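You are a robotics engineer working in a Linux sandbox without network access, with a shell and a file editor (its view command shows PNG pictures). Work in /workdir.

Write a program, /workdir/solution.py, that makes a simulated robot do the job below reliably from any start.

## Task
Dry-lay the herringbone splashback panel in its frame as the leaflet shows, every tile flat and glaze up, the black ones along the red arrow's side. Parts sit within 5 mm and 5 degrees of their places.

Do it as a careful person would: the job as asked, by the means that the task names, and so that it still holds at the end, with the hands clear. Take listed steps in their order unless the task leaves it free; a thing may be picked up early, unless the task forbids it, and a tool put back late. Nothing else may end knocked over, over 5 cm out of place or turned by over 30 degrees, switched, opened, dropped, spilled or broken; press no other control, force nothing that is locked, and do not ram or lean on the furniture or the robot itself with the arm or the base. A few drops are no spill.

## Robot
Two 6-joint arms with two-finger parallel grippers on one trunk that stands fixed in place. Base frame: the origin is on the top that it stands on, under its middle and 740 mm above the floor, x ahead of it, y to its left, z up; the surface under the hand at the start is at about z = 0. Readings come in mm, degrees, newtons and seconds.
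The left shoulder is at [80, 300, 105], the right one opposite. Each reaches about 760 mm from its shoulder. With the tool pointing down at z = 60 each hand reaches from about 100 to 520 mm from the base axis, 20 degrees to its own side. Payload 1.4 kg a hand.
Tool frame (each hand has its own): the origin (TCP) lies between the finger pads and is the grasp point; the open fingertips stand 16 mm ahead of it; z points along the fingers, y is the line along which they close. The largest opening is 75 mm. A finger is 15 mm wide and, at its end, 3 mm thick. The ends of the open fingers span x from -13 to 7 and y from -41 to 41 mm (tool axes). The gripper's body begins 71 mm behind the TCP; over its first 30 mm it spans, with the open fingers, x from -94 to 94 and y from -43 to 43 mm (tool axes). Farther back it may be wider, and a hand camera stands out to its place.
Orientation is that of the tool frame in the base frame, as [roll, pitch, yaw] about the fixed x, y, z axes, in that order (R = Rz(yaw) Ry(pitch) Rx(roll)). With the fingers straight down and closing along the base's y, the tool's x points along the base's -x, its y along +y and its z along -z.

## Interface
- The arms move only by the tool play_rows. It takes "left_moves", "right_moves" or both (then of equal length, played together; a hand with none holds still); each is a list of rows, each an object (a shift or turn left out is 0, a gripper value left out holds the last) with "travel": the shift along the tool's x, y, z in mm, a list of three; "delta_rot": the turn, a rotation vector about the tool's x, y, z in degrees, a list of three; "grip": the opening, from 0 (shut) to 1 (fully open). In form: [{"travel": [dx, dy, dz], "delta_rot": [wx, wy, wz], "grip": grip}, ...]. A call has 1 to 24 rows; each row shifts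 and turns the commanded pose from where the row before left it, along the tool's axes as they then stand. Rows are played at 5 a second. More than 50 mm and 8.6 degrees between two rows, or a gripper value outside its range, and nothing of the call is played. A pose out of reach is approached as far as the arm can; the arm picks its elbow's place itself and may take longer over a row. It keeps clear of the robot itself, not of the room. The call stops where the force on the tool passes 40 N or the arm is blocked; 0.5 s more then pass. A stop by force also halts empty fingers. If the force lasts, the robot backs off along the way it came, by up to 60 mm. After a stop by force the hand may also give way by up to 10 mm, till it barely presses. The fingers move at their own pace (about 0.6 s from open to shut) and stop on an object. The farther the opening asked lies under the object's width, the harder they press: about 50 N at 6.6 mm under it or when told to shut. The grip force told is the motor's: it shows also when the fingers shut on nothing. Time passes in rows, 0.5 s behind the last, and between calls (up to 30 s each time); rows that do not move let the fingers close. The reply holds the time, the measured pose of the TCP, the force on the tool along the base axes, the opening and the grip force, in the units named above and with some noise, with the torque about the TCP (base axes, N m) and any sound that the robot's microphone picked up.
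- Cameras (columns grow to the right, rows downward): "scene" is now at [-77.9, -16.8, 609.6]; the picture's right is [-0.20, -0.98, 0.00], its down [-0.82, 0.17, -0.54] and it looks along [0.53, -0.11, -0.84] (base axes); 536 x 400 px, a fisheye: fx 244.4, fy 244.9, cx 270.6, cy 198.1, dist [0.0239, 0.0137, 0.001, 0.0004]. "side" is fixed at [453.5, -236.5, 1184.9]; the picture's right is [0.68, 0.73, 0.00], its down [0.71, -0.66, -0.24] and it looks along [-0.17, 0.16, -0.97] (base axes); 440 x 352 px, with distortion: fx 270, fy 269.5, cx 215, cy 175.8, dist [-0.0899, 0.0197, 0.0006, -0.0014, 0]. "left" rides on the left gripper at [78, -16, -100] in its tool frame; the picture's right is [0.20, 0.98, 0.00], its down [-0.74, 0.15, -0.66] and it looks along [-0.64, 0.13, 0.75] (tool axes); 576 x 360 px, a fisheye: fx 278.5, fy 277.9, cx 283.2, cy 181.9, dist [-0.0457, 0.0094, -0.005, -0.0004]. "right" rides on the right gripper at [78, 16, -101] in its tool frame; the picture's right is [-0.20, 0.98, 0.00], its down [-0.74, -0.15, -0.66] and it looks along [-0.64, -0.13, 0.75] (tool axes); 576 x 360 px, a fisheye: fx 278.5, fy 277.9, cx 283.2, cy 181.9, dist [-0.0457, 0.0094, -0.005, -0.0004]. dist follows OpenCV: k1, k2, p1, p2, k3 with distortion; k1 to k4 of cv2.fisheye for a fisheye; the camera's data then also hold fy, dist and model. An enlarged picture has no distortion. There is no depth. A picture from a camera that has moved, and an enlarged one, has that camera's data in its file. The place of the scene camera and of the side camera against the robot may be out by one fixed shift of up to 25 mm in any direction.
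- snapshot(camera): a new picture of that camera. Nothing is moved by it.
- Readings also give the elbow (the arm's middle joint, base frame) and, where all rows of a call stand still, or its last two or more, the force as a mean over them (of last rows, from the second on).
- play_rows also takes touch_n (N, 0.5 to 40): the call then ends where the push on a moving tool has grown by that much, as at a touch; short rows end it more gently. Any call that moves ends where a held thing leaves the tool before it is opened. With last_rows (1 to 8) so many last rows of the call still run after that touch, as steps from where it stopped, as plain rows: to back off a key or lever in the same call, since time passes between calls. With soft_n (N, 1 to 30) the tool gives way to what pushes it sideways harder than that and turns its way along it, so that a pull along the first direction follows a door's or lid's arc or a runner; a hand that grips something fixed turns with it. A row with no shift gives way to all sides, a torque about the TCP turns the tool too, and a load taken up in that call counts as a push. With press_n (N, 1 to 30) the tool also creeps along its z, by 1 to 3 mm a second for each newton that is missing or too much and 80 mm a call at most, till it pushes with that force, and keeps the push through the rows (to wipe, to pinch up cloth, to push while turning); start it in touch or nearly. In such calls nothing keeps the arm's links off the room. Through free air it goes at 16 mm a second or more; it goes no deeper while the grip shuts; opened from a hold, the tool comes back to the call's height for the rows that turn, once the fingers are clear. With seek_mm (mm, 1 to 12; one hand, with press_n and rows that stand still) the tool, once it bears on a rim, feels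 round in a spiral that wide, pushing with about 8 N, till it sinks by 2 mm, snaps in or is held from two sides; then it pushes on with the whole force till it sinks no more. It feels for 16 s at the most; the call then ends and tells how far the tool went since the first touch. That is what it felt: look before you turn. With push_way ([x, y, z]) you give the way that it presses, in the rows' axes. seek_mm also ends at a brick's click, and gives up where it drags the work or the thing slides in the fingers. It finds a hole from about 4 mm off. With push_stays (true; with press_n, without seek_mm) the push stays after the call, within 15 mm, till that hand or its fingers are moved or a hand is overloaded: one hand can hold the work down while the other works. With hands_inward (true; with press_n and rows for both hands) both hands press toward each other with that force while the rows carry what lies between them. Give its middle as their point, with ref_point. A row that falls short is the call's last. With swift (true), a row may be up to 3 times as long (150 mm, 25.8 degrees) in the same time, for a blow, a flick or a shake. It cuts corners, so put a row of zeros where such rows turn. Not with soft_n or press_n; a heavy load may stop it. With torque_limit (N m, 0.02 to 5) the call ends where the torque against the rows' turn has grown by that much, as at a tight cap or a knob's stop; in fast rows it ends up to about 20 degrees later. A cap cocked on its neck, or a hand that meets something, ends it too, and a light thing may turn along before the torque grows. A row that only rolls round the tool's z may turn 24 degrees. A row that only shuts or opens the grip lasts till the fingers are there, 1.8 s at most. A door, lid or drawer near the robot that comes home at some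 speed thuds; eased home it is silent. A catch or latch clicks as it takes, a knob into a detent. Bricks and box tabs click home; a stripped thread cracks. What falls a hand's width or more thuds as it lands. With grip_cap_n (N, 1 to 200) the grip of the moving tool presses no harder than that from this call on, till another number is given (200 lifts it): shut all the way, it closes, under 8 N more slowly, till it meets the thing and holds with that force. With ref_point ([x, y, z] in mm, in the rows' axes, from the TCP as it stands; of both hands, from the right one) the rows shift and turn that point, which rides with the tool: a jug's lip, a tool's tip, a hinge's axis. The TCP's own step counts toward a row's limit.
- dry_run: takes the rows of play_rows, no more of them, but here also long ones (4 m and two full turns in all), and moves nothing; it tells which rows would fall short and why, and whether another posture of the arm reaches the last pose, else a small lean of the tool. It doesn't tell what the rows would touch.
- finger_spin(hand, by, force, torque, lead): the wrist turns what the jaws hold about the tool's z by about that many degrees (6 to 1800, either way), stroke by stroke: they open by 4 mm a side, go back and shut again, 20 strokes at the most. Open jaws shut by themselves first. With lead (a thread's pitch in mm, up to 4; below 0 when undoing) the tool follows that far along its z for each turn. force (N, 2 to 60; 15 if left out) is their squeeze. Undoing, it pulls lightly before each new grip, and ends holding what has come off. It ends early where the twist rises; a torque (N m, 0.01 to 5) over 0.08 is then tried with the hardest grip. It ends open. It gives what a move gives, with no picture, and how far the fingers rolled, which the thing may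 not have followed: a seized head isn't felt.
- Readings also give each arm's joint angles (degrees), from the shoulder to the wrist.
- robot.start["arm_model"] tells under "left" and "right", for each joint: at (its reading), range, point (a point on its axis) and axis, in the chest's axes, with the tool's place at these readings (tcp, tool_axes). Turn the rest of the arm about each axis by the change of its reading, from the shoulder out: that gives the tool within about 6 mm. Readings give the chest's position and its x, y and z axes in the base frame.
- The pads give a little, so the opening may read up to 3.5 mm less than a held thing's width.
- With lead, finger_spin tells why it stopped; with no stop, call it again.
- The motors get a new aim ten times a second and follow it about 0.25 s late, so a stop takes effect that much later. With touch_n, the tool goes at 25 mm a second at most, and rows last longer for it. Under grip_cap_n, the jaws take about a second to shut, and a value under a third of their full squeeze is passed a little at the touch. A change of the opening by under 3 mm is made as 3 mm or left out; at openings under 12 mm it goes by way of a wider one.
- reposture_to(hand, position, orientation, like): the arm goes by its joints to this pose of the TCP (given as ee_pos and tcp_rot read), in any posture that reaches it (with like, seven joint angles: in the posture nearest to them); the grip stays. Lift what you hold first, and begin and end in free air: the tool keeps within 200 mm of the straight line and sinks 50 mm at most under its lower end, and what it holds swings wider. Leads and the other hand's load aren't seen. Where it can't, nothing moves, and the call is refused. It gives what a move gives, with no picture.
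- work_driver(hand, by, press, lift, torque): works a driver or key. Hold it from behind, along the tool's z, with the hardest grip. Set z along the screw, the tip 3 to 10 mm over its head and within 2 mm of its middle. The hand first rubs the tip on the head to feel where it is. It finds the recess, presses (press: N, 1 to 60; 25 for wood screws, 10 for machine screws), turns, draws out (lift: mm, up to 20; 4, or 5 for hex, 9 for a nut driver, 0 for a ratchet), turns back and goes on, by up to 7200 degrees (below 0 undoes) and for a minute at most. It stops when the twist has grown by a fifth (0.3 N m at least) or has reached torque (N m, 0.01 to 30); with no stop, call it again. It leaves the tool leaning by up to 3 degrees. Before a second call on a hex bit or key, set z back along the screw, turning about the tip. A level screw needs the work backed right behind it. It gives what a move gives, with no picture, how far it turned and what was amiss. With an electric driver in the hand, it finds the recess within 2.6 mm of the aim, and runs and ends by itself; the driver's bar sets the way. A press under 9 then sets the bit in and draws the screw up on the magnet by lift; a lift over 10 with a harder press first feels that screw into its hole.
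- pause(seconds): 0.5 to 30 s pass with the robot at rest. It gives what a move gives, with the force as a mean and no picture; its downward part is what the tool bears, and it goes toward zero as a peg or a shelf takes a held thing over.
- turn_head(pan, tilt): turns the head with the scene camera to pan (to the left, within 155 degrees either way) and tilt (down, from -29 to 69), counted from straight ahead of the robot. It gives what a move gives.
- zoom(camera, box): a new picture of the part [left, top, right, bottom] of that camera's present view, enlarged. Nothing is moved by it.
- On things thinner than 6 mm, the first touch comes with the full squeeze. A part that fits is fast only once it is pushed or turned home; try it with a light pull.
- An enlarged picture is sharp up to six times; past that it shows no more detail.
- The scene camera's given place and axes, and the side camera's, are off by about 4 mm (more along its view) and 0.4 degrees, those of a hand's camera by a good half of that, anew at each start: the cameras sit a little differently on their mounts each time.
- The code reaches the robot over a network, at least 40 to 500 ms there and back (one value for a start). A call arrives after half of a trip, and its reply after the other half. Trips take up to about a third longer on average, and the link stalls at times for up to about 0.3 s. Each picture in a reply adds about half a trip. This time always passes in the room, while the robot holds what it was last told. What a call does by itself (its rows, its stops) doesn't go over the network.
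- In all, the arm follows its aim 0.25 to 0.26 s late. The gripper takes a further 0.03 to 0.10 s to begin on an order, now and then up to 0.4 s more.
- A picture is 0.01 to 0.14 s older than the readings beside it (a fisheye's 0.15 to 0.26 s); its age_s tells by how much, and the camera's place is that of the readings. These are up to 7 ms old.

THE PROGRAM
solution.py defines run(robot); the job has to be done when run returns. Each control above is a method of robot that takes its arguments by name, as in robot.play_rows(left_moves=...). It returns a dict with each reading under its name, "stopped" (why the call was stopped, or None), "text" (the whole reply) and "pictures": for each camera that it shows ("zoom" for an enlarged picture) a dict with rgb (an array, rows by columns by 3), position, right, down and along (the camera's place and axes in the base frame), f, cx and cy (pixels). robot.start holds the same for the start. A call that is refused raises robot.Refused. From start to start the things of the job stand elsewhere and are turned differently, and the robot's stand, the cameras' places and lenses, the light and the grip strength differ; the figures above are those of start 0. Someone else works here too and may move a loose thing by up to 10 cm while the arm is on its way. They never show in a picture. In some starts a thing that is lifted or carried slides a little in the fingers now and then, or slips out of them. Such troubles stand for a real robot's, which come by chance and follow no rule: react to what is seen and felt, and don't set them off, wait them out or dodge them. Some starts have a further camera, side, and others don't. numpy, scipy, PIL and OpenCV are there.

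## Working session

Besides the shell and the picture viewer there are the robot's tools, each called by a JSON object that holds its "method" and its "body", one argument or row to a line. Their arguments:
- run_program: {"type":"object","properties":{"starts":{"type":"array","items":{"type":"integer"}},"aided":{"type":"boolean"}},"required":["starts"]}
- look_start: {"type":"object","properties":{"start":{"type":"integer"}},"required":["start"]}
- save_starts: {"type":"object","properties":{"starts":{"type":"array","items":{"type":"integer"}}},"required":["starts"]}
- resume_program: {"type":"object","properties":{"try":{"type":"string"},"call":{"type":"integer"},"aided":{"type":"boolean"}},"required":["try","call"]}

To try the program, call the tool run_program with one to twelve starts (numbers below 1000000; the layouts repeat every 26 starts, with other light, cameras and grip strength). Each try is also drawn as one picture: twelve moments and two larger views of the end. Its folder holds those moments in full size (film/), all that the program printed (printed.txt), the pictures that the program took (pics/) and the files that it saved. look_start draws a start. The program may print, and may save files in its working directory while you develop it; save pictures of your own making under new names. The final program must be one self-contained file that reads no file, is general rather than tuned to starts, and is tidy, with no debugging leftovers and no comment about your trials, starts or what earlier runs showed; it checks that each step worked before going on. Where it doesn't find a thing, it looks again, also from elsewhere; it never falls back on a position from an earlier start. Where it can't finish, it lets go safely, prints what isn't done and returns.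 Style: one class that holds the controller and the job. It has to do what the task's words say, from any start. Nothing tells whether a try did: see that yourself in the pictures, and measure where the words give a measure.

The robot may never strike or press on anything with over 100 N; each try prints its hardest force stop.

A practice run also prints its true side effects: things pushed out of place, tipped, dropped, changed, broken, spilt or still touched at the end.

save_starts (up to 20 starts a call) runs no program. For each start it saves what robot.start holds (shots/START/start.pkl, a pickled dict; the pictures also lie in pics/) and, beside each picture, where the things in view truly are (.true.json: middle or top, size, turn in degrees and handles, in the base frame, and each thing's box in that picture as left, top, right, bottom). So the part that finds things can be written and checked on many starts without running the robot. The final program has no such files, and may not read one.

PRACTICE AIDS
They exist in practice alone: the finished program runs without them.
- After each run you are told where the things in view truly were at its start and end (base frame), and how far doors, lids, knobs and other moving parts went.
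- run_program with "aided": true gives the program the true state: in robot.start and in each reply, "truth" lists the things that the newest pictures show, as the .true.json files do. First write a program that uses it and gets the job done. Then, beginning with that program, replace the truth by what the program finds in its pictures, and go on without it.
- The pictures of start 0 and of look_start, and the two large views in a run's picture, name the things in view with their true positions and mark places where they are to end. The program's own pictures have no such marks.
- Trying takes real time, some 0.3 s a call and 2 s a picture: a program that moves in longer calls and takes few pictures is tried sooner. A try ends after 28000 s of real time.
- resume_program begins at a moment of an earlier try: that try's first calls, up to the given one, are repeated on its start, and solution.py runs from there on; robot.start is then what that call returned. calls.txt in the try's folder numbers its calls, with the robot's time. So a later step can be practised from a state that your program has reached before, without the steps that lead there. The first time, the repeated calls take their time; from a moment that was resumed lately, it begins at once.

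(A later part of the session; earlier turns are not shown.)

```bash
cd /workdir && cat src/c_vision.py
```

```text
    # ---------------------------------------------------------------- pictures

    @staticmethod
    def camera_pose(picture):
        u, _, vt = np.linalg.svd(np.array([picture['right'], picture['down'], picture['along']], float).T)
        return make_pose(u @ vt, picture['position'])

    def zoom(self, camera, box):
        picture = self.robot.zoom(camera=camera, box=[float(edge) for edge in box])['pictures']['zoom']
        return Record(rgb=self.balanced(np.asarray(picture['rgb'], np.float32)), f=picture['f'], centre=np.array([picture['cx'], picture['cy']]),
                      pose=self.camera_pose(picture), covered=np.zeros(np.shape(picture['rgb'])[:2], np.uint8))

    @staticmethod
    def balanced(rgb):
        """Takes out a camera's brightness and colour cast, by giving the wood its usual colour."""
        sample = np.log(rgb[::4, ::4].reshape(-1, 3) + 1)
        warm, cool = sample[:, 0] - sample[:, 1], sample[:, 2] - sample[:, 1]
        wood = sample[(warm - cool > 0.48) & (warm > 0.13) & (warm < 0.45) & (sample[:, 1] > 4.2)]
        if len(wood) < 300:
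            return rgb
        gain = np.log(WOOD / WOOD[1]) - np.median(wood - wood[:, 1:2], 0) + math.log(WOOD[1]) - np.median(wood[:, 1])
        return rgb * np.float32(np.exp(gain))

    @staticmethod
    def pixels(view, points):
        local = transform(inverse(view.pose), points)
        return view.centre + view.f * local[..., :2] / np.maximum(local[..., 2:], 1.0)

    @staticmethod
    def in_sight(view, pixels):
        height, width = view.covered.shape
        x, y = np.clip(pixels[..., 0], 0, width - 1).astype(int), np.clip(pixels[..., 1], 0, height - 1).astype(int)
        return (x > 2) & (y > 2) & (x < width - 3) & (y < height - 3) & (view.covered[y, x] == 0)

    def cover(self, view, points):
        """Marks the part of the picture that this convex piece of the robot takes up."""
        hull = cv2.convexHull(np.clip(self.pixels(view, points), -5000, 5000).round().astype(np.int32))
        cv2.fillConvexPoly(view.covered, hull, 1)
        cv2.polylines(view.covered, [hull], True, 1, 5)

    def hand_view(self, arm, box=(100, 0, 476, 250)):
        view = self.zoom(arm.name, box)
        view.tool = self.true_pose(arm)
        view.pose = view.tool @ arm.lens
        for hull, side in itertools.product(FINGER_HULLS, (1, -1)):
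            self.cover(view, transform(view.tool, (hull + [0, arm.width / 2, 0]) * [1, side, 1]))
        self.cover(view, transform(view.tool, BODY_HULL))
        return view

    def box_round(self, camera, point, half):
        """A box in a fisheye's picture round this point, which is given in the camera's axes."""
        picture = self.robot.start['pictures'][camera]
        aside = math.hypot(*point[:2]) + 1e-6
        angle = math.atan2(aside, point[2])
        angle *= 1 + sum(k * angle ** (2 * i + 2) for i, k in enumerate(picture['dist']))
        height, width = np.shape(picture['rgb'])[:2]
        middle = np.array([picture['cx'], picture['cy']]) + picture['f'] * angle * point[:2] / aside
        middle = np.clip(middle, half, [width - half, height - half])
        return np.r_[middle - half, middle + half]

    def scene_view(self, point, half=95):
        """An enlarged picture from the scene camera round this point of the bench."""
        view = self.zoom('scene', self.box_round('scene', transform(inverse(self.scene_correction @ self.scene_pose), point), half))
        view.pose = self.scene_correction @ view.pose
        for arm in self.arms:
            chain = np.vstack([arm.base * [1, 1, 0], self.posture(arm, arm.reading).chain]) + arm.error[10:13]
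            for start, end in zip(chain, chain[1:]):
                self.cover(view, np.vstack([start + 30 * CUBE, end + 30 * CUBE]))
            hand = transform(self.true_pose(arm), HAND_BALLS[:, :3])[:, None] + 0.7 * HAND_BALLS[:, 3, None, None] * CUBE
            self.cover(view, np.vstack([*hand, chain[-1] + 30 * CUBE]))
        self.cover(view, np.vstack([MAST[0] + 30 * CUBE, MAST[1] + 8 * CUBE]))
        return view

    def find_fingertips(self, arm):
        """Where the hand's camera truly sits against the fingers, from the tips of the open fingers; None if unclear."""
        view = self.zoom(arm.name, self.box_round(arm.name, transform(inverse(arm.mount), TIP_CORNER * [1, 0, 1]), 125))
        view.pose = arm.mount
        brightness = cv2.GaussianBlur(view.rgb.max(-1), (0, 0), 0.8)
        normal_matrix, pull = np.zeros((3, 3)), np.zeros(3)
        rays = []
        for side in (1, -1):
            tip = (TIP_CORNER + [0, arm.width / 2, 0]) * [1, side, 1]
            x, y = self.pixels(view, tip).astype(int)
            root_x, root_y = self.pixels(view, tip + [-6, 4 * side, -22]).astype(int)
            finger = np.median(brightness[root_y - 6:root_y + 7, root_x - 6:root_x + 7])
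            behind = np.median(brightness[y - 40:y - 15, x - 20:x + 21])
            labels = cv2.connectedComponents((brightness < (finger + behind) / 2).astype(np.uint8)[y - 40:root_y + 1, x - 45:x + 46])[1]
            rows, columns = np.nonzero(labels == np.bincount(labels[-8:].ravel(), minlength=2)[1:].argmax() + 1)
            if behind < 1.4 * finger or not len(rows) or rows.min() == 0:
                return None
            found = np.array([x - 45 + columns[rows <= rows.min() + 3].mean(), y - 40.5 + rows.min()])
            ray = arm.mount[:3, :3] @ np.r_[(found - view.centre) / view.f, 1]
            rays.append((np.eye(3) - np.outer(ray, ray) / (ray @ ray), tip))
            normal_matrix += rays[-1][0]
            pull += rays[-1][0] @ tip
        place = np.linalg.solve(normal_matrix, pull)
        fits = all(np.linalg.norm(across @ (tip - place)) < 0.7 for across, tip in rays)
        return place if fits and np.linalg.norm(place - arm.mount[:3, 3]) < 11 else None

    # ---------------------------------------------------------------- coarse search in a view from above

    def from_above(self, views, low, high, z):
        """Colour classes on a level plane, in cells of 2 mm from its corner low to its corner high."""
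        x, y = np.meshgrid(np.arange(low[0], high[0], 2.0), np.arange(low[1], high[1], 2.0), indexing='ij')
        points = np.stack([x, y, np.full_like(x, z)], -1)
        rgb, rank = np.zeros(points.shape, np.float32), np.zeros(x.shape)
        for view in views:
            pixels = self.pixels(view, points)
            own_rank = self.in_sight(view, pixels) / (1 + np.abs(pixels - len(view.rgb) / 2).max(-1))
            better = own_rank > rank
            rgb[better] = cv2.remap(cv2.blur(view.rgb, (2, 2)), pixels.astype(np.float32) + 0.5, None, cv2.INTER_LINEAR)[better]
            rank[better] = own_rank[better]
        seen = rank > 0
        red, green, blue = (np.log(rgb + 8) - np.log(WOOD + 8)).transpose(2, 0, 1)
        warm, cool = red - green, blue - green
        thing = ramp(cool - warm, 0.18, 0.36) * seen
        classes = {'thing': thing, 'wood': seen - thing, 'red': ramp(warm, 0.25, 0.45) * seen,
                   'green': ramp(-warm - cool, 0.02, 0.16) * thing, 'blue': ramp(cool, 0.46, 0.58) * ramp(-warm, 0.35, 0.48) * thing}
        neutral = np.clip(thing - classes['green'] - classes['blue'], 0, 1)
        classes.update(black=neutral * ramp(-green, 0.35, 0.8), white=neutral * ramp(green, -0.2, 0.3))
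        return Record(low=np.asarray(low[:2], float), seen=seen, **{name: np.float32(values) for name, values in classes.items()})

    @staticmethod
    def stencil(size, yaw, inner, outer):
        """Weights for the band between two distances from a rectangle's outline (below zero: inside it)."""
        cells = np.arange(-(half := int(math.hypot(*np.add(size, 2 * max(outer, 0))) / 4) + 1), half + 1) * 2.0
        c, s = math.cos(math.radians(yaw)), math.sin(math.radians(yaw))
        distance = np.maximum(np.abs(c * cells[:, None] + s * cells) - size[0] / 2, np.abs(c * cells - s * cells[:, None]) - size[1] / 2)
        weights = (ramp(distance, inner - 1, inner + 1) * ramp(-distance, -outer - 1, 1 - outer)).astype(np.float32)
        return weights / weights.sum()

    def match(self, plan, size, yaws, inside, around, inside_band=(-99, -2), around_band=(5, 13), apart=24):
        """Places (score, x, y, yaw), best first, where a rectangle of one class lies within a band of another."""
        best, best_yaw = np.full(inside.shape, -9, np.float32), np.zeros(inside.shape)
        for yaw in yaws:
            score = sum(cv2.filter2D(2 * values - plan.seen, -1, self.stencil(size, yaw, *band), borderType=cv2.BORDER_CONSTANT)
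                        for values, band in ((inside, inside_band), (around, around_band))) / 2
            best_yaw[score > best] = yaw
            best = np.maximum(best, score)
        rows, columns = np.nonzero((best == cv2.dilate(best, np.ones((apart // 2 | 1,) * 2, np.uint8))) & (best > 0.1))
        return sorted(((best[i, j], *(plan.low + [2 * i, 2 * j]), best_yaw[i, j]) for i, j in zip(rows, columns)), reverse=True)

    def share(self, plan, values, pose, length, width):
        """The mean of a class over a rectangle."""
        along, across = np.meshgrid(np.linspace(-length / 2, length / 2, 25), np.linspace(-width / 2, width / 2, 13))
        cells = (transform(pose, np.stack([along, across, 0 * along], -1))[..., 1::-1] - plan.low[::-1]) / 2
        return float(cv2.remap(np.float32(values), np.float32(cells), None, cv2.INTER_LINEAR).mean())

    def has_colour(self, plan, kind, pose):
        """Highlights may bleach much of a glaze, so a little of its colour tells."""
        shares = {name: self.share(plan, getattr(plan, name), pose, *np.subtract(TILE[kind][:2], 8)) for name in TILE}
        if kind == 'green':
            return shares['green'] > 0.15
        if kind == 'white':
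            return shares['green'] <= 0.15 and shares['blue'] + shares['black'] < 0.2
        return shares['green'] < 0.3 and (kind == 'black' or shares['blue'] + shares['white'] > 0.35)

    # ---------------------------------------------------------------- exact fit of outlines

    @staticmethod
    def outline(kind, eye):
        """Edges that an eye at this place in a thing's own axes sees: points, direction, outward normal, signal."""
        def silhouette(normal, out, top, radius):
            ahead, above = eye @ normal - out, eye[2] - top
            return normal * (out - radius + radius * above / math.hypot(ahead, above)) \
                + UP * (top - radius - radius * ahead / math.hypot(ahead, above))

        edges = []
        for axis, sign in itertools.product((0, 1), (1, -1)):
            normal, direction = sign * np.eye(3)[axis], np.eye(3)[1 - axis]
            if kind == 'frame':
                inner, half = OPENING[axis], OPENING[1 - axis] - 4
                if eye @ normal < inner:
                    lines = [(normal * (inner + 0.5) + UP * BATTEN_TOP, half, -normal, 'batten'),
                             (normal * inner + UP * BOARD, half, -normal, 'wood')]
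                else:
                    lines = [(normal * inner + UP * BATTEN_TOP, half, -normal, 'wood')]
                if eye @ normal < inner + BATTEN:
                    lines.append((normal * (inner + BATTEN) + UP * BATTEN_TOP, half + BATTEN, normal, 'batten'))
                else:
                    lines.append((normal * (inner + BATTEN) + UP * BOARD, half + BATTEN, normal, 'wood'))
            else:
                *halves, radius = GLAZE[kind]
                half = halves[1 - axis] - radius - 1.5
                beyond = eye @ normal - halves[axis]
                if beyond < 10:
                    lines = [(silhouette(normal, halves[axis], TILE[kind][2], radius), half, normal, kind)]
                elif kind == 'black':
                    # The lower its side is seen from, the farther up it mirrors the bench.
                    lines = [(normal * halves[axis] + UP * (9.5 + 3.3 * ramp(beyond / eye[2], 0.3, 0.9)), half, normal, 'glaze')]
                else:
                    lines = [(normal * (halves[axis] - 0.2) + UP * (TILE[kind][2] - 0.3), half, normal, 'top')]
            for middle, half, outward, signal in lines:
                count = max(6, int(half / (3 if kind == 'frame' else 2)))
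                edges.append((middle + np.linspace(-half, half, count)[:, None] * direction, direction, outward, signal))
        return edges

    @staticmethod
    def solids(kind):
        """A thing as boxes in its own axes: lower and upper corner."""
        if kind != 'frame':
            corner = np.array([*GLAZE[kind][:2], TILE[kind][2]])
            return [(corner * [-1, -1, 0], corner)]
        x, y = OPENING
        return [(np.array([x0, y0, 0]), np.array([x1, y1, BATTEN_TOP])) for x0, y0, x1, y1 in (
            (x, -y - BATTEN, x + BATTEN, y + BATTEN), (-x - BATTEN, -y - BATTEN, -x, y + BATTEN),
            (-x, y, x, y + BATTEN), (-x, -y - BATTEN, x, -y))]

    def find_edges(self, view, things, poses, reach):
        """Looks for the things' edges within this many mm of where these poses put them."""
        eye, parts = view.pose[:3, 3], []
        for index, (thing, pose) in enumerate(zip(things, poses)):
            on_wood = thing.kind == 'black' and thing.spread is not HELD and thing.pose[2, 3] < 3
            for points, direction, outward, signal in self.outline(thing.kind, transform(inverse(pose), eye)):
                signal = 'glaze' if on_wood else signal
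                parts.append([points, transform(pose, points)] + [np.repeat([value], len(points), 0) for value in (
                    pose[:3, :3] @ direction, pose[:3, :3] @ outward, signal, index, len(parts), int(direction[0]))])
        local, points, direction, outward, signal, owner, line, axis = (np.concatenate(column) for column in zip(*parts))
        pixels = self.pixels(view, points)
        along = self.pixels(view, points + direction) - pixels
        along /= np.linalg.norm(along, axis=1, keepdims=True) + 1e-9
        normal = along[:, ::-1] * [-1, 1]
        normal *= np.sign(((self.pixels(view, points + outward) - pixels) * normal).sum(1))[:, None]
        depth = (points - eye) @ view.pose[:3, 2]
        scale = np.hypot(view.f, ((pixels - view.centre) * normal).sum(1)) / np.maximum(depth, 1)
        shown = (depth > 20) & self.in_sight(view, pixels + 3 * normal) & self.in_sight(view, pixels - 3 * normal)
        for index, (thing, pose) in enumerate(zip(things, poses)):
            start = transform(inverse(pose), points)
            ray = transform(inverse(pose), eye) - start + 1e-9
            for low, high in self.solids(thing.kind):
                near, far = np.sort([(low - 0.6 - start) / ray, (high + 0.6 - start) / ray], 0)
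                shown &= (owner == index) | (np.maximum(near.max(1), 0) > far.min(1))
        total = np.bincount(owner, minlength=len(things))
        local, signal, owner, line, axis, pixels, along, normal, scale = (
            column[shown] for column in (local, signal, owner, line, axis, pixels, along, normal, scale))
        edges = Record(local=local, owner=owner, line=line, axis=axis, normal=normal, scale=scale, signal=signal, total=total,
                       pixels=pixels, found=np.zeros(len(owner), bool))
        if len(owner):
            offset, edges.found = self.find_steps(view, pixels, along, normal, signal, np.maximum(2.5, reach * scale))
            edges.pixels = pixels + offset[:, None] * normal
        return edges

    @staticmethod
    def find_steps(view, pixels, along, normal, signal, reach):
        """The strongest fall of each point's colour signal along its normal: its offset, and whether it is clear."""
        pace = np.maximum(0.5, reach / 20)
        offsets = np.arange(-25, 26) * pace[:, None]
        colours = sum(cv2.remap(view.rgb, np.float32((pixels + k * along)[:, None] + offsets[..., None] * normal[:, None]),
                                None, cv2.INTER_LINEAR, borderMode=cv2.BORDER_REPLICATE) for k in range(-2, 3)) / 5
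        red, green, blue = np.log(colours + 12).transpose(2, 0, 1)
        brightest = cv2.morphologyEx(np.maximum(np.maximum(red, green), blue), cv2.MORPH_OPEN, np.ones((1, 7), np.uint8))
        signals = {'green': 1.5 * (green - np.maximum(red, blue)), 'blue': blue - np.maximum(red, green),
                   'white': np.minimum(np.minimum(red, green), blue), 'black': -0.6 * brightest,
                   'top': blue, 'glaze': blue - red, 'wood': red - blue, 'batten': 2 * red}
        values = np.select([(signal == name)[:, None] for name in signals], list(signals.values()))
        fall = np.zeros_like(values)
        fall[:, 5:-5] = (values[:, 2:-8] + values[:, 3:-7] - values[:, 7:-3] - values[:, 8:-2]) / 2
        nearness = np.exp(-0.5 * (offsets / reach[:, None]) ** 2) * (np.abs(offsets) <= reach[:, None])
        row, peak = np.arange(len(pixels)), np.clip((fall * nearness).argmax(1), 5, 45)
        window = colours[row[:, None], peak[:, None] + np.arange(-4, 5)]
        contrast = window[:, :1] - window[:, -1:]
        inside = np.clip(((window - window[:, -1:]) * contrast).sum(-1) / ((contrast ** 2).sum(-1) + 1e-3), 0, 1)
        return (offsets[row, peak] + (inside.sum(1) - 4.5) * pace,
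                (fall[row, peak] > 0.1) & (np.abs(offsets[row, peak]) < reach - pace))

    def fit(self, view, pivot, covariance, things, reaches=(7, 4, 2.5, 1.5, 1.2), start=(0, 0)):
        """Moves the camera (about the pivot) and the things till their outlines lie on the picture's edges.

        Each thing has a kind, a pose and a spread (in its own axes, or a covariance); a held tile rides with the camera.
        """
        count = len(things) + 1
        axes = [np.kron(np.eye(2), thing.pose[:3, :3]) for thing in things]
        priors = [np.linalg.inv(covariance)] + [
            a / thing.spread ** 2 @ a.T if thing.spread.ndim == 1 else np.linalg.inv(thing.spread) for a, thing in zip(axes, things)]
        changes = np.zeros((count, 6))
        changes[0, :2] = start
        seen_from = Record(**vars(view))
        rides = np.array([any(thing is arm.held for arm in self.arms) for thing in things])
        rounded = np.array([thing.kind == 'black' for thing in things])

        def arrange():
            correction = moved(pivot, changes[0]) @ inverse(pivot)
            seen_from.pose = correction @ view.pose
            return [(correction if held else np.eye(4)) @ moved(thing.pose, change)
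                    for thing, change, held in zip(things, changes[1:], rides)]

        for reach in reaches:
            edges = self.find_edges(seen_from, things, arrange(), reach)
            rows = np.arange(len(edges.owner))[:, None]
            for _ in range(4):
                poses = np.array(arrange())
                origins = poses[edges.owner, :3, 3]
                points = np.einsum('nij,nj->ni', poses[edges.owner, :3, :3], edges.local) + origins
                miss = ((self.pixels(seen_from, points) - edges.pixels) * edges.normal).sum(1) / edges.scale
                local = transform(inverse(seen_from.pose), points)
                slope = np.c_[edges.normal, -(edges.normal * local[:, :2]).sum(1) / local[:, 2]] @ seen_from.pose[:3, :3].T
                slope /= np.linalg.norm(slope, axis=1, keepdims=True)
                jacobian = np.zeros((len(miss), 6 * count))
                jacobian[:, :6] = -np.c_[slope, np.cross(points - pivot[:3, 3] - changes[0, :3], slope)] * ~rides[edges.owner, None]
                jacobian[rows, 6 * edges.owner[:, None] + np.arange(6, 12)] = np.c_[slope, np.cross(points - origins, slope)]
                noise = (0.3 + 0.3 / edges.scale) * np.where(rounded[edges.owner], 1.8, 1.0)
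                weight = edges.found / noise ** 2 / (1 + (miss / np.maximum(0.8 * noise, reach / 4)) ** 2)
                # All points of one edge share a small error, and a thing may lie much farther off than expected.
                by_line = (np.unique(edges.line)[:, None] == edges.line) * weight
                shared = by_line / (by_line.sum(1) + 1e-9)[:, None]
                bias = shared @ noise / 2
                weighted = jacobian.T * weight - ((by_line @ jacobian).T * bias ** 2 / (1 + by_line.sum(1) * bias ** 2)) @ by_line
                prior = block_diag(*(part / (1 + change @ part @ change / 12) for part, change in zip(priors, changes)))
                information = weighted @ jacobian + prior
                changes -= np.linalg.solve(information, weighted @ miss + prior @ changes.ravel()).reshape(-1, 6)
        edges.miss, edges.agrees = miss, edges.found & (np.abs(miss) < 1.6 * noise)
        shown, agreeing = (np.bincount(2 * edges.owner + edges.axis, weights, 2 * len(things)).reshape(-1, 2)
                           for weights in (None, edges.agrees))
        doubt = np.linalg.inv(information)
        return Record(change=changes[0], poses=arrange(), camera=seen_from.pose, covariance=doubt[:6, :6], edges=edges,
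                      doubts=[doubt[i:i + 6, i:i + 6] for i in range(6, 6 * count, 6)],
                      agreeing=agreeing.sum(1), shown=shown.sum(1) / edges.total,
                      support=agreeing.sum(1) / np.maximum(shown.sum(1), 1), pinned=(agreeing / np.maximum(shown, 6)).min(1))
```

```bash
cd /workdir && cat src/d_map.py src/e_plan.py
```

```text
    # ---------------------------------------------------------------- the map of the bench

    @staticmethod
    def footprint(tile, pose=None, margin=0.0):
        length, width, _ = TILE[tile.kind]
        return rectangle(tile.pose if pose is None else pose, length + 2 * margin, width + 2 * margin)

    def frame_footprint(self):
        return rectangle(self.frame.pose, *(2 * (OPENING + BATTEN)))

    def battens(self):
        return [rectangle(self.frame.pose @ shift(*(low + high)[:2] / 2), *(high - low)[:2]) for low, high in self.solids('frame')]

    def feet(self):
        """The outlines of the robot's feet on the bench."""
        return [rectangle(shift(*arm.base[:2]), 70, 195) for arm in self.arms] + [rectangle(shift(*MAST[0]), 90, 90)]

    def obstacles(self, but):
        """The outline and the top of everything that lies on the bench, but for one tile."""
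        return [(outline, BATTEN_TOP) for outline in self.battens()] + [(outline, 5.0) for outline in self.feet()] + [
            (self.footprint(tile), self.footprint(tile)[:, 2].max() + TILE[tile.kind][2]) for tile in self.tiles if tile is not but]

    def survey(self):
        """Looks the bench over with the scene camera, both arms out of the way."""
        for arm in self.arms:
            self.park(arm)
        views = [self.scene_view([x, y, 0]) for x in (30, 450) for y in (-480, 0, 480)]
        if self.frame is None:
            self.find_frame(views)
        plan = self.from_above(views, MAP_LOW, MAP_HIGH, 12)
        self.map_bench(plan)
        self.map_tiles(views, plan)

    def find_frame(self, views):
        """Finds the frame and its arrow; the frame's known size also sets the scene camera's height and tilt right."""
        plan = self.from_above(views, MAP_LOW, MAP_HIGH, BATTEN_TOP)
        for _, x, y, yaw in self.match(plan, 2 * OPENING, range(0, 180, 5), plan.thing, plan.wood, (-40, -2), (3, 19), 100)[:3]:
            view = self.scene_view([x, y, 0], 100)
            frame = Record(kind='frame', pose=flat(x, y, yaw), spread=spread(20, 0.01, 0.002, 4))
            result = self.fit(view, view.pose, np.diag(spread(0.1, 14, 0.5, 0.01) ** 2), [frame], (14, 10, 7, 4, 2.5, 2))
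            correction = result.camera @ inverse(view.pose)
            view.pose, pose = result.camera, result.poses[0]
            near = self.from_above([view], pose[:2, 3] - 230, pose[:2, 3] + 230, BATTEN_TOP)
            ends = [pose, pose @ turn('z', 180)]
            reds = [self.share(near, near.red, end @ shift(OPENING[0] + BATTEN / 2, 0), BATTEN, 40) for end in ends]
            if result.support[0] > 0.4 and max(reds) > 0.04 + 2 * min(reds):
                frame.pose, frame.spread = ends[int(np.argmax(reds))], FIXED
                self.frame, self.scene_correction = frame, correction @ self.scene_correction
                for other in views:
                    other.pose = correction @ other.pose
                return
        raise RuntimeError('the frame with its red arrow was not found')

    def map_bench(self, plan):
        """Notes where the bench top is, where it is bare, and how far each spot is from the standing leaflet."""
        wood = cv2.morphologyEx(np.uint8(plan.wood > 0.5), cv2.MORPH_OPEN, np.ones((15, 15), np.uint8))
        count, labels, stats, middles = cv2.connectedComponentsWithStats(wood)
        pieces = [i for i in range(1, count) if stats[i, cv2.CC_STAT_AREA] > 1500
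                  and np.linalg.norm(MAP_LOW + 2 * middles[i, ::-1] - self.frame.pose[:2, 3]) < 800]
        spots = cv2.findNonZero(np.uint8(np.isin(labels, pieces)))
        top = cv2.fillConvexPoly(np.zeros_like(wood), cv2.convexHull(spots), 1)
        things = cv2.morphologyEx(np.uint8(plan.thing > 0.5), cv2.MORPH_CLOSE, np.ones((3, 3), np.uint8)) & top
        cv2.fillConvexPoly(things, np.int32(self.cells(self.frame_footprint())[::-1]).T, 0)
        outlines = cv2.findContours(things, cv2.RETR_EXTERNAL, cv2.CHAIN_APPROX_SIMPLE)[0]
        square = np.uint8(self.stencil((84, 84), yaw_of(self.frame.pose), -99, 0) > 0)
        large = cv2.morphologyEx(cv2.drawContours(things, outlines, -1, 1, -1), cv2.MORPH_OPEN, square)
        large[:self.cells(np.array([150, 0]))[0]] = 0
        self.bench = Record(top=top > 0, seen=plan.seen.copy(), bare=plan.wood > 0.5,
                            to_leaflet=2 * cv2.distanceTransform(1 - large, cv2.DIST_L2, 5))

    def map_tiles(self, views, plan):
        """Drops loose tiles from the map that are gone, and adds those that show up."""
        self.tiles = [tile for tile in self.tiles if tile.slot is not None or tile.spread is not LOOSE
                      or self.share(plan, plan.wood, tile.pose, *np.subtract(TILE[tile.kind][:2], 8)) < 0.55]
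        places = []
        for kinds, period in ((('green', 'white'), 180), (('blue',), 90), (('black',), 180)):
            found = self.match(plan, TILE[kinds[0]][:2], range(0, period, 10), plan.thing, plan.wood)
            places += [(score, kind, flat(x, y, yaw)) for score, x, y, yaw in found if score > 0.45 for kind in kinds]
        settled = []
        for _, kind, pose in sorted(places, key=lambda place: -place[0]):
            tile = Record(kind=kind, pose=pose, spread=spread(8, 0.1, 0.1, 6), slot=None, failures=0, lost=False)
            core = self.footprint(tile, margin=-7)
            if (any(gap(core, outline) < 0 for outline in [self.frame_footprint()] + settled)
                    or any(gap(self.footprint(tile, margin=-10), outline) < -12 for outline in self.feet())
                    or self.bench.to_leaflet[self.cells(pose[:3, 3])] < 8 or not self.has_colour(plan, kind, pose)
                    or self.share(plan, plan.seen, pose, *np.add(TILE[kind][:2], 14)) < 0.86):
                continue
            view = max(views, key=lambda view: self.in_sight(view, self.pixels(view, core)).sum()
                       - np.abs(self.pixels(view, pose[:3, 3]) / len(view.rgb) - 0.5).max())
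            result = self.fit(view, view.pose, np.diag(FIXED ** 2), [tile], (8, 5, 3, 2))
            if result.support[0] < 0.6 or result.shown[0] < 0.45 or result.doubts[0][:2, :2].max() > 4:
                continue
            tile.pose, tile.spread = result.poses[0], LOOSE
            settled.append(self.footprint(tile))
            known = [other for other in self.tiles
                     if other.spread is LOOSE and gap(self.footprint(other), self.footprint(tile, margin=-7)) < 0]
            same = next((other for other in known if other.kind in (kind, 'green' if kind == 'white' else kind)), None)
            self.tiles = [other for other in self.tiles if other is same or not any(other is twin for twin in known)]
            if same is None:
                self.tiles.append(tile)
            elif self.misplacement(same, tile.pose) > 7:
                same.pose = min(self.alike_poses(kind, tile.pose), key=lambda alike: abs(wrapped(yaw_of(alike) - yaw_of(same.pose))))

    @staticmethod
    def alike_poses(kind, pose):
        """The poses in which a tile looks the same."""
        return [pose @ turn('z', yaw) for yaw in range(0, 360, 90 if kind == 'blue' else 180)]

    def misplacement(self, tile, pose):
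        """How far the tile's worst corner is from lying at this pose, seen from above."""
        return min(np.linalg.norm((self.footprint(tile) - self.footprint(tile, alike))[:, :2], axis=1).max()
                   for alike in self.alike_poses(tile.kind, pose))

    def missing(self):
        """The kinds of which fewer tiles are on the map than the panel takes."""
        return {kind for kind in TILE if sum(tile.kind == kind for tile in self.tiles) < sum(slot.kind == kind for slot in self.slots)}

    def search(self, enough):
        """Goes over the parts of the bench that have not been seen with the hands' cameras, until enough() holds."""
        stations = [(arm, self.about_base(arm, swing, radius, 100, facing, lean))
                    for arm in self.arms for swing in range(-135, 136, 15)
                    for radius, facing, lean in ((210, 0, 0), (300, 0, 0), (400, 0, 0), (500, 0, 20))]
        stations = [(arm, tool) for arm, tool in stations if self.within_reach(arm, tool, 2)]
        while not enough() and stations:
            unseen = np.float32(self.bench.top & ~self.bench.seen & (self.bench.to_leaflet > 0))
            unseen = cv2.GaussianBlur(cv2.erode(unseen, np.ones((7, 7))), (0, 0), 35)
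            best = max(range(len(stations)), key=lambda i: unseen[self.cells(stations[i][1][:3, 3])])
            arm, tool = stations.pop(best)
            if unseen[self.cells(tool[:3, 3])] < 0.04:
                return
            self.take_turn(arm)
            self.travel(arm, tool)
            self.look(arm, explore=230)

    # ---------------------------------------------------------------- looking with a hand

    def take_turn(self, arm):
        """Clears the way for this arm and, the first time, gets to know it."""
        self.park(self.other(arm))
        self.rise(arm)
        if not arm.calibrated:
            self.calibrate(arm)

    def calibrate(self, arm):
        """Measures the camera against the fingertips, and the arm's error against the things on the bench."""
        marks = [tile.pose[:3, 3] for tile in self.tiles] + list(self.frame_footprint()) * 2
        stations = [self.about_base(arm, swing, radius, 85) for swing in range(-100, 101, 20) for radius in (240, 320, 400)]
        stations = sorted((tool for tool in stations if self.within_reach(arm, tool, 2)), key=lambda tool: -sum(
            math.exp(-(np.linalg.norm(mark[:2] - tool[:2, 3]) / 130) ** 2) for mark in marks))
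        places, looks = [], 0
        for tool in stations[:8]:
            self.travel(arm, tool, FULL_OPENING)
            if arm.lens is arm.mount and (place := self.find_fingertips(arm)) is not None:
                if any(np.linalg.norm(place - earlier) < 0.8 for earlier in places):
                    arm.lens = make_pose(arm.mount[:3, :3], place)
                places.append(place)
            if arm.lens is not arm.mount:
                looks += self.look(arm).trusted
            if looks >= 2:
                break
        arm.calibrated = True

    def look(self, arm, focus=None, explore=0):
        """Takes a picture with the hand and brings the arm's error and the poses of the things in it up to date.

        The result tells whether the picture could be trusted, and how much of the focus's outline agrees with it.
        """
        view = self.hand_view(arm)
        if arm.held is not None:
            arm.held.pose = view.tool @ arm.grasp
        things = [self.frame] + [tile for tile in self.tiles if np.linalg.norm(tile.pose[:2, 3] - view.tool[:2, 3]) < 230]
        to_pose = self.error_map(arm, arm.reading)
        covariance = to_pose @ arm.doubt @ to_pose.T
        result = self.fit(view, view.tool, covariance, things)
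        resting = np.array([thing is not arm.held for thing in things])

        def trusted(fit):
            return fit.agreeing[resting].sum() > max(24, 0.45 * resting[fit.edges.owner].sum())

        if not trusted(result) or covariance[0, 0] + covariance[1, 1] > 100:
            for offset in self.offsets(view, things, covariance):
                other = self.fit(view, view.tool, covariance, things, (10, 7, 4, 2.5, 1.5, 1.2), offset)
                if other.agreeing[resting].sum() > result.agreeing[resting].sum():
                    result = other
        result.trusted, result.focus, result.view, result.things = trusted(result), 0.0, view, things
        if result.trusted:
            self.learn_error(arm, result.change, result.covariance)
            view.pose = result.camera
        for thing, pose, doubt, support, pinned in zip(things, result.poses, result.doubts, result.support, result.pinned):
            if thing is arm.held and support > 0.35:
                arm.hold = arm.lens @ inverse(result.camera) @ pose
                thing.pose = view.pose @ inverse(arm.lens) @ arm.hold
                if size_of(change_between(arm.grasp, arm.hold)) > 3:
                    arm.grasp = arm.hold
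            elif result.trusted and thing is not self.frame and support > 0.4 and pinned > 0.2:
                thing.pose = pose
            if thing is focus and (result.trusted or thing is arm.held):
                result.focus, result.focus_doubt = min(support, 1.5 * pinned), doubt
        if explore:
            if arm.held is not None:
                self.cover(view, transform(arm.held.pose, CUBE * np.add(TILE[arm.held.kind], 4) / 2 + 7 * UP))
            self.explore(view, explore)
        return result

    def offsets(self, view, things, covariance):
        """Shifts of the camera's estimate that would make a mapped thing meet a like thing in the picture."""
        middle = view.tool[:2, 3]
        plan = self.from_above([view], middle - 260, middle + 260, 14)
        limit = 12 + 3.5 * math.sqrt(max(covariance[0, 0], covariance[1, 1]))
        offsets = []
        for thing in things:
            yaws = yaw_of(thing.pose) + np.array([-5, 0, 5])
            if thing is self.frame:
                places = self.match(plan, 2 * OPENING, yaws, plan.thing, plan.wood, (-20, -2), (3, 19))
            elif thing.spread is LOOSE:
                places = [place for place in self.match(plan, TILE[thing.kind][:2], yaws, plan.thing, plan.wood) if place[0] > 0.4]
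            else:
                continue
            near = [thing.pose[:2, 3] - (x, y) for _, x, y, _ in places if math.dist(thing.pose[:2, 3], (x, y)) < limit]
            offsets += [(math.dist(thing.pose[:2, 3], middle), offset) for offset in near[:1]]
        return [offset for _, offset in sorted(offsets, key=lambda entry: entry[0])[:4]]

    def explore(self, view, reach):
        """Maps what a hand's picture shows within this reach of the fingers."""
        low = np.clip(2 * np.floor((view.pose[:2, 3] + 0.6 * view.pose[2, 3] * view.pose[:2, 2] - reach) / 2), MAP_LOW, MAP_HIGH - 2 * reach)
        plan = self.from_above([view], low, low + 2 * reach, 12)
        self.map_tiles([view], plan)
        row, column = self.cells(low)
        patch = np.s_[row:row + reach, column:column + reach]
        self.bench.seen[patch] |= plan.seen
        self.bench.bare[patch] = np.where(plan.seen, plan.wood > 0.5, self.bench.bare[patch])

    # ---------------------------------------------------------------- planning

    @staticmethod
    def fingertips_at(pose, lean):
        """The tool pose that puts the lowest point of the fingertips at this pose's origin."""
        return pose @ turn('y', 180 - lean) @ shift(-TIP_HALF_LENGTH * np.clip(lean / 10, -1, 1), 0, -TIP_AHEAD)

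    def grip(self, kind, lean):
        """The tool's pose in the axes of the tile that it grips: a shallow grip, so that the fingers clear the neighbours."""
        return self.fingertips_at(shift(0, 0, TILE[kind][2] - GRIP_DEPTH[kind] - abs(lean) / 40), lean)

    def strain(self, arm, tool, lean):
        """The cost of working at this pose, infinite where the arm cannot come down to it."""
        if not (self.within_reach(arm, tool, 1) and self.within_reach(arm, self.raised(arm, tool, HOVER))):
            return math.inf
        _, _, elbow, _, tilt, roll = np.abs(np.degrees(self.posture(arm, tool).angles))
        return abs(lean) * (1 if lean > 0 else 1.5) + 0.6 * max(0, 45 - elbow) + 0.3 * max(0, roll - 95) + 0.1 * tilt

    def ways(self, kind, poses, keys=None):
        """For each arm and lean that can serve a tile at one of these (cost, pose): the least cost and its pose."""
        ways = {}
        for index, lean in keys or itertools.product((0, 1), LEANS):
            for extra, pose in poses:
                if math.dist(pose[:2, 3], self.arms[index].base[:2]) < 660:
                    cost = extra + self.strain(self.arms[index], pose @ self.grip(kind, lean), lean)
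                    if cost < ways.get((index, lean), (math.inf,))[0]:
                        ways[index, lean] = cost, pose
        return ways

    def finger_room(self, tile, pose):
        """The free width beside a tile at this pose, on its left and on its right, where the fingertips come down."""
        _, width, height = TILE[tile.kind]
        rooms = []
        for side in (1, -1):
            tip = transform(pose, [0, side * width / 2, height - GRIP_DEPTH[tile.kind] - 1.5])
            near = [outline for outline, top in self.obstacles(tile)
                    if top > tip[2] and np.linalg.norm(outline[:, :2] - tip[:2], axis=1).min() < 200]
            rooms.append(next((room for room in (17, 14, 11, 9, 7.5) if all(
                gap(rectangle(pose @ shift(1, side * (width + room) / 2), 28, room), outline) > 0 for outline in near)), 0))
        return rooms

    def ways_to_take(self, tile, pose=None):
        poses = [(min(self.finger_room(tile, alike)), alike) for alike in self.alike_poses(tile.kind, tile.pose if pose is None else pose)]
        return self.ways(tile.kind, [(2 * max(0, 14 - room), alike) for room, alike in poses if room])

    def ways_to_lay(self, slot):
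        poses = self.alike_poses(slot.kind, self.frame.pose @ slot.aim)
        return self.ways(slot.kind, [(2 * self.release_height(None, slot.kind, pose, self.grip(slot.kind, 0)), pose) for pose in poses])

    def release_height(self, tile, kind, pose, tool_in_tile):
        """How far above this pose a tile has to be let go so that the opening fingers stay above what is beside it."""
        height = 0.0
        for side in (1, -1):
            corners = [[x, side * (TILE[kind][1] + TIP_THICKNESS) / 2, TIP_AHEAD] for x in (-TIP_HALF_LENGTH, TIP_HALF_LENGTH)]
            tips = transform(pose @ tool_in_tile, corners)
            swept = rectangle(flat(*tips.mean(0)[:2], yaw_of(pose)) @ shift(0, 2.5 * side), 28, 8)
            height = max([height] + [top + 0.9 - tips[:, 2].min() for outline, top in self.obstacles(tile) if gap(swept, outline) < 0])
        return height

    def free_spots(self, tile):
        """Poses at which this tile could lie on the bare bench with room for the fingers."""
        free = np.uint8(self.bench.bare & self.bench.top)
        for outline in [self.frame_footprint()] + [outline for outline, _ in self.obstacles(tile)]:
            cv2.fillConvexPoly(free, np.int32(self.cells(outline)[::-1]).T, 0)
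        room = 2 * cv2.distanceTransform(cv2.medianBlur(free, 7), cv2.DIST_L2, 5)
        length, width, _ = TILE[tile.kind]
        spine = np.linspace(-1, 1, 5)[:, None] * [(length - width) / 2, 0, 0]
        middles = MAP_LOW + 24 * np.argwhere(room[::12, ::12] > width / 2 + 17)
        poses = (flat(x, y, yaw) for x, y in middles for yaw in range(0, 90 if tile.kind == 'blue' else 180, 30))
        return [pose for pose in poses if room[self.cells(transform(pose, spine))].min() > width / 2 + 17]

    def plan_relay(self, tile, takes, lays, target):
        """The best spot to put a tile down so that it can be taken again in a way that reaches its place."""
        givers = sorted(takes, key=lambda key: takes[key][0])
        givers = [key for key in givers if sum(other[0] == key[0] for other in givers[:givers.index(key)]) < 2]
        bases = [self.arms[index].base[:2] for index in {key[0] for key in lays}]

        def detour(pose):
            reach = [min(math.dist(pose[:2, 3], base) for base in group) for group in (bases, [self.arms[key[0]].base[:2] for key in givers])]
            return 0.03 * (math.dist(pose[:2, 3], tile.pose[:2, 3]) + math.dist(pose[:2, 3], target[:2, 3])) \
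                + sum(0.25 * max(0, radius - 400) + 0.25 * max(0, 220 - radius) for radius in reach)

        plans = []
        for spot in sorted(self.free_spots(tile), key=detour)[:400]:
            poses = [(0, pose) for pose in self.alike_poses(tile.kind, spot)]
            puts = self.ways(tile.kind, poses, givers)
            if puts and self.misplacement(tile, spot) > 25:
                onward = min([cost + lays[key][0] for key, (cost, _) in self.ways(tile.kind, poses, list(lays)).items()] or [300])
                plans += [(takes[key][0] + cost + onward + detour(spot), key, pose) for key, (cost, pose) in puts.items()]
            if sum(plan[0] < 300 for plan in plans) > 12:
                break
        return min(plans, key=lambda plan: plan[0], default=None)

    def plan_press(self, tile, goal, leans=(0, 10, 20, 30, 40, 47)):
        """An arm and a tool pose, in the tile's axes, to press on a tile and draw it to this pose."""
        length, width, height = TILE[tile.kind]
        plans = []
        for arm in self.arms:
            inward = transform(inverse(tile.pose), arm.base)[:2]
            edge = np.clip(100 * inward / np.linalg.norm(inward), [12 - length / 2, min(0, 11 - width / 2)], [length / 2 - 12, max(0, width / 2 - 11)])
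            for part, lean, yaw in itertools.product((0, 0.5, 1), leans, range(0, 360, 15)):
                if np.linalg.norm(inward) < 760 and (not plans or 40 * part + lean < min(plan[0] for plan in plans)):
                    press = self.fingertips_at(flat(*part * edge, yaw, height), lean)
                    cost = self.strain(arm, tile.pose @ press, lean) + 40 * part + 0.2 * abs(wrapped(yaw, 90))
                    if cost < math.inf and self.within_reach(arm, goal @ press):
                        plans.append((cost, arm, press))
        return min(plans, key=lambda plan: plan[0], default=None)

    def plan_drag(self, tile):
        """Where to draw a tile that no hand can grip where it lies."""
        outlines = [(outline, min(1.0, gap(self.footprint(tile), outline)) - 0.5) for outline, _ in self.obstacles(tile)]
        base = min((arm.base[:2] for arm in self.arms), key=lambda base: math.dist(base, tile.pose[:2, 3]))
        goals = []
        for distance, angle in itertools.product((16, 35, 60, 90), np.radians(range(0, 360, 20))):
            goal = shift(distance * math.cos(angle), distance * math.sin(angle)) @ tile.pose
            swept = cv2.convexHull(np.float32(np.vstack([self.footprint(tile), self.footprint(tile, goal)])[:, :2]))[:, 0]
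            if self.bench.to_leaflet[self.cells(self.footprint(tile, goal))].min() > 10 and self.bench.top[self.cells(self.footprint(tile, goal, 15))].all():
                blocked = [gap(swept, outline) < least for outline, least in outlines]
                if not any(blocked[:7]):
                    takes = [cost for cost, _ in self.ways_to_take(tile, goal).values()]
                    goals.append((min(takes + [100 + math.dist(base, goal[:2, 3]) / 2]) + 0.1 * distance + 150 * sum(blocked), goal))
        for cost, goal in sorted(goals, key=lambda entry: entry[0])[:5]:
            if (press := self.plan_press(tile, goal)) is not None:
                return cost + press[0], goal, *press[1:]
        return None

    def plan(self, slot):
        """The next thing to do for a place in the frame: lay a tile there, or first bring one within reach."""
        lays = self.ways_to_lay(slot)
        if not lays:
            raise RuntimeError('the place is out of reach')
        target = self.frame.pose @ slot.aim
        tiles = [tile for tile in self.tiles if tile.kind == slot.kind and tile.slot is None]
        tiles = [tile for tile in tiles if gap(self.footprint(tile), self.frame_footprint()) < -3] or tiles
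        takes = [self.ways_to_take(tile) for tile in tiles]
        plans = [Record(cost=ways[key][0] + lays[key][0] + 0.02 * math.dist(tile.pose[:2, 3], target[:2, 3]) + 70 * tile.failures,
                        action='lay', tile=tile, arm=self.arms[key[0]], lean=key[1], start=ways[key][1], goal=lays[key][1])
                 for tile, ways in zip(tiles, takes) for key in ways if key in lays]
        for tile, ways in sorted(zip(tiles, takes), key=lambda entry: (entry[0].failures, min([way[0] for way in entry[1].values()] or [999]))):
            if any(plan.cost < 100 + 70 * tile.failures or plan.action != 'lay' and plan.cost < 300 for plan in plans):
                break
            if ways and (relay := self.plan_relay(tile, ways, lays, target)) is not None:
                cost, key, goal = relay
                plans.append(Record(cost=cost + 60 + 70 * tile.failures, action='relay', tile=tile, arm=self.arms[key[0]],
                                    lean=key[1], start=ways[key][1], goal=goal))
            if (not ways or tile.failures >= 2) and (drag := self.plan_drag(tile)) is not None:
                cost, goal, arm, press = drag
                plans.append(Record(cost=cost + 150, action='drag', tile=tile, arm=arm, press=press, goal=goal))
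        return min(plans, key=lambda plan: plan.cost, default=None)
```

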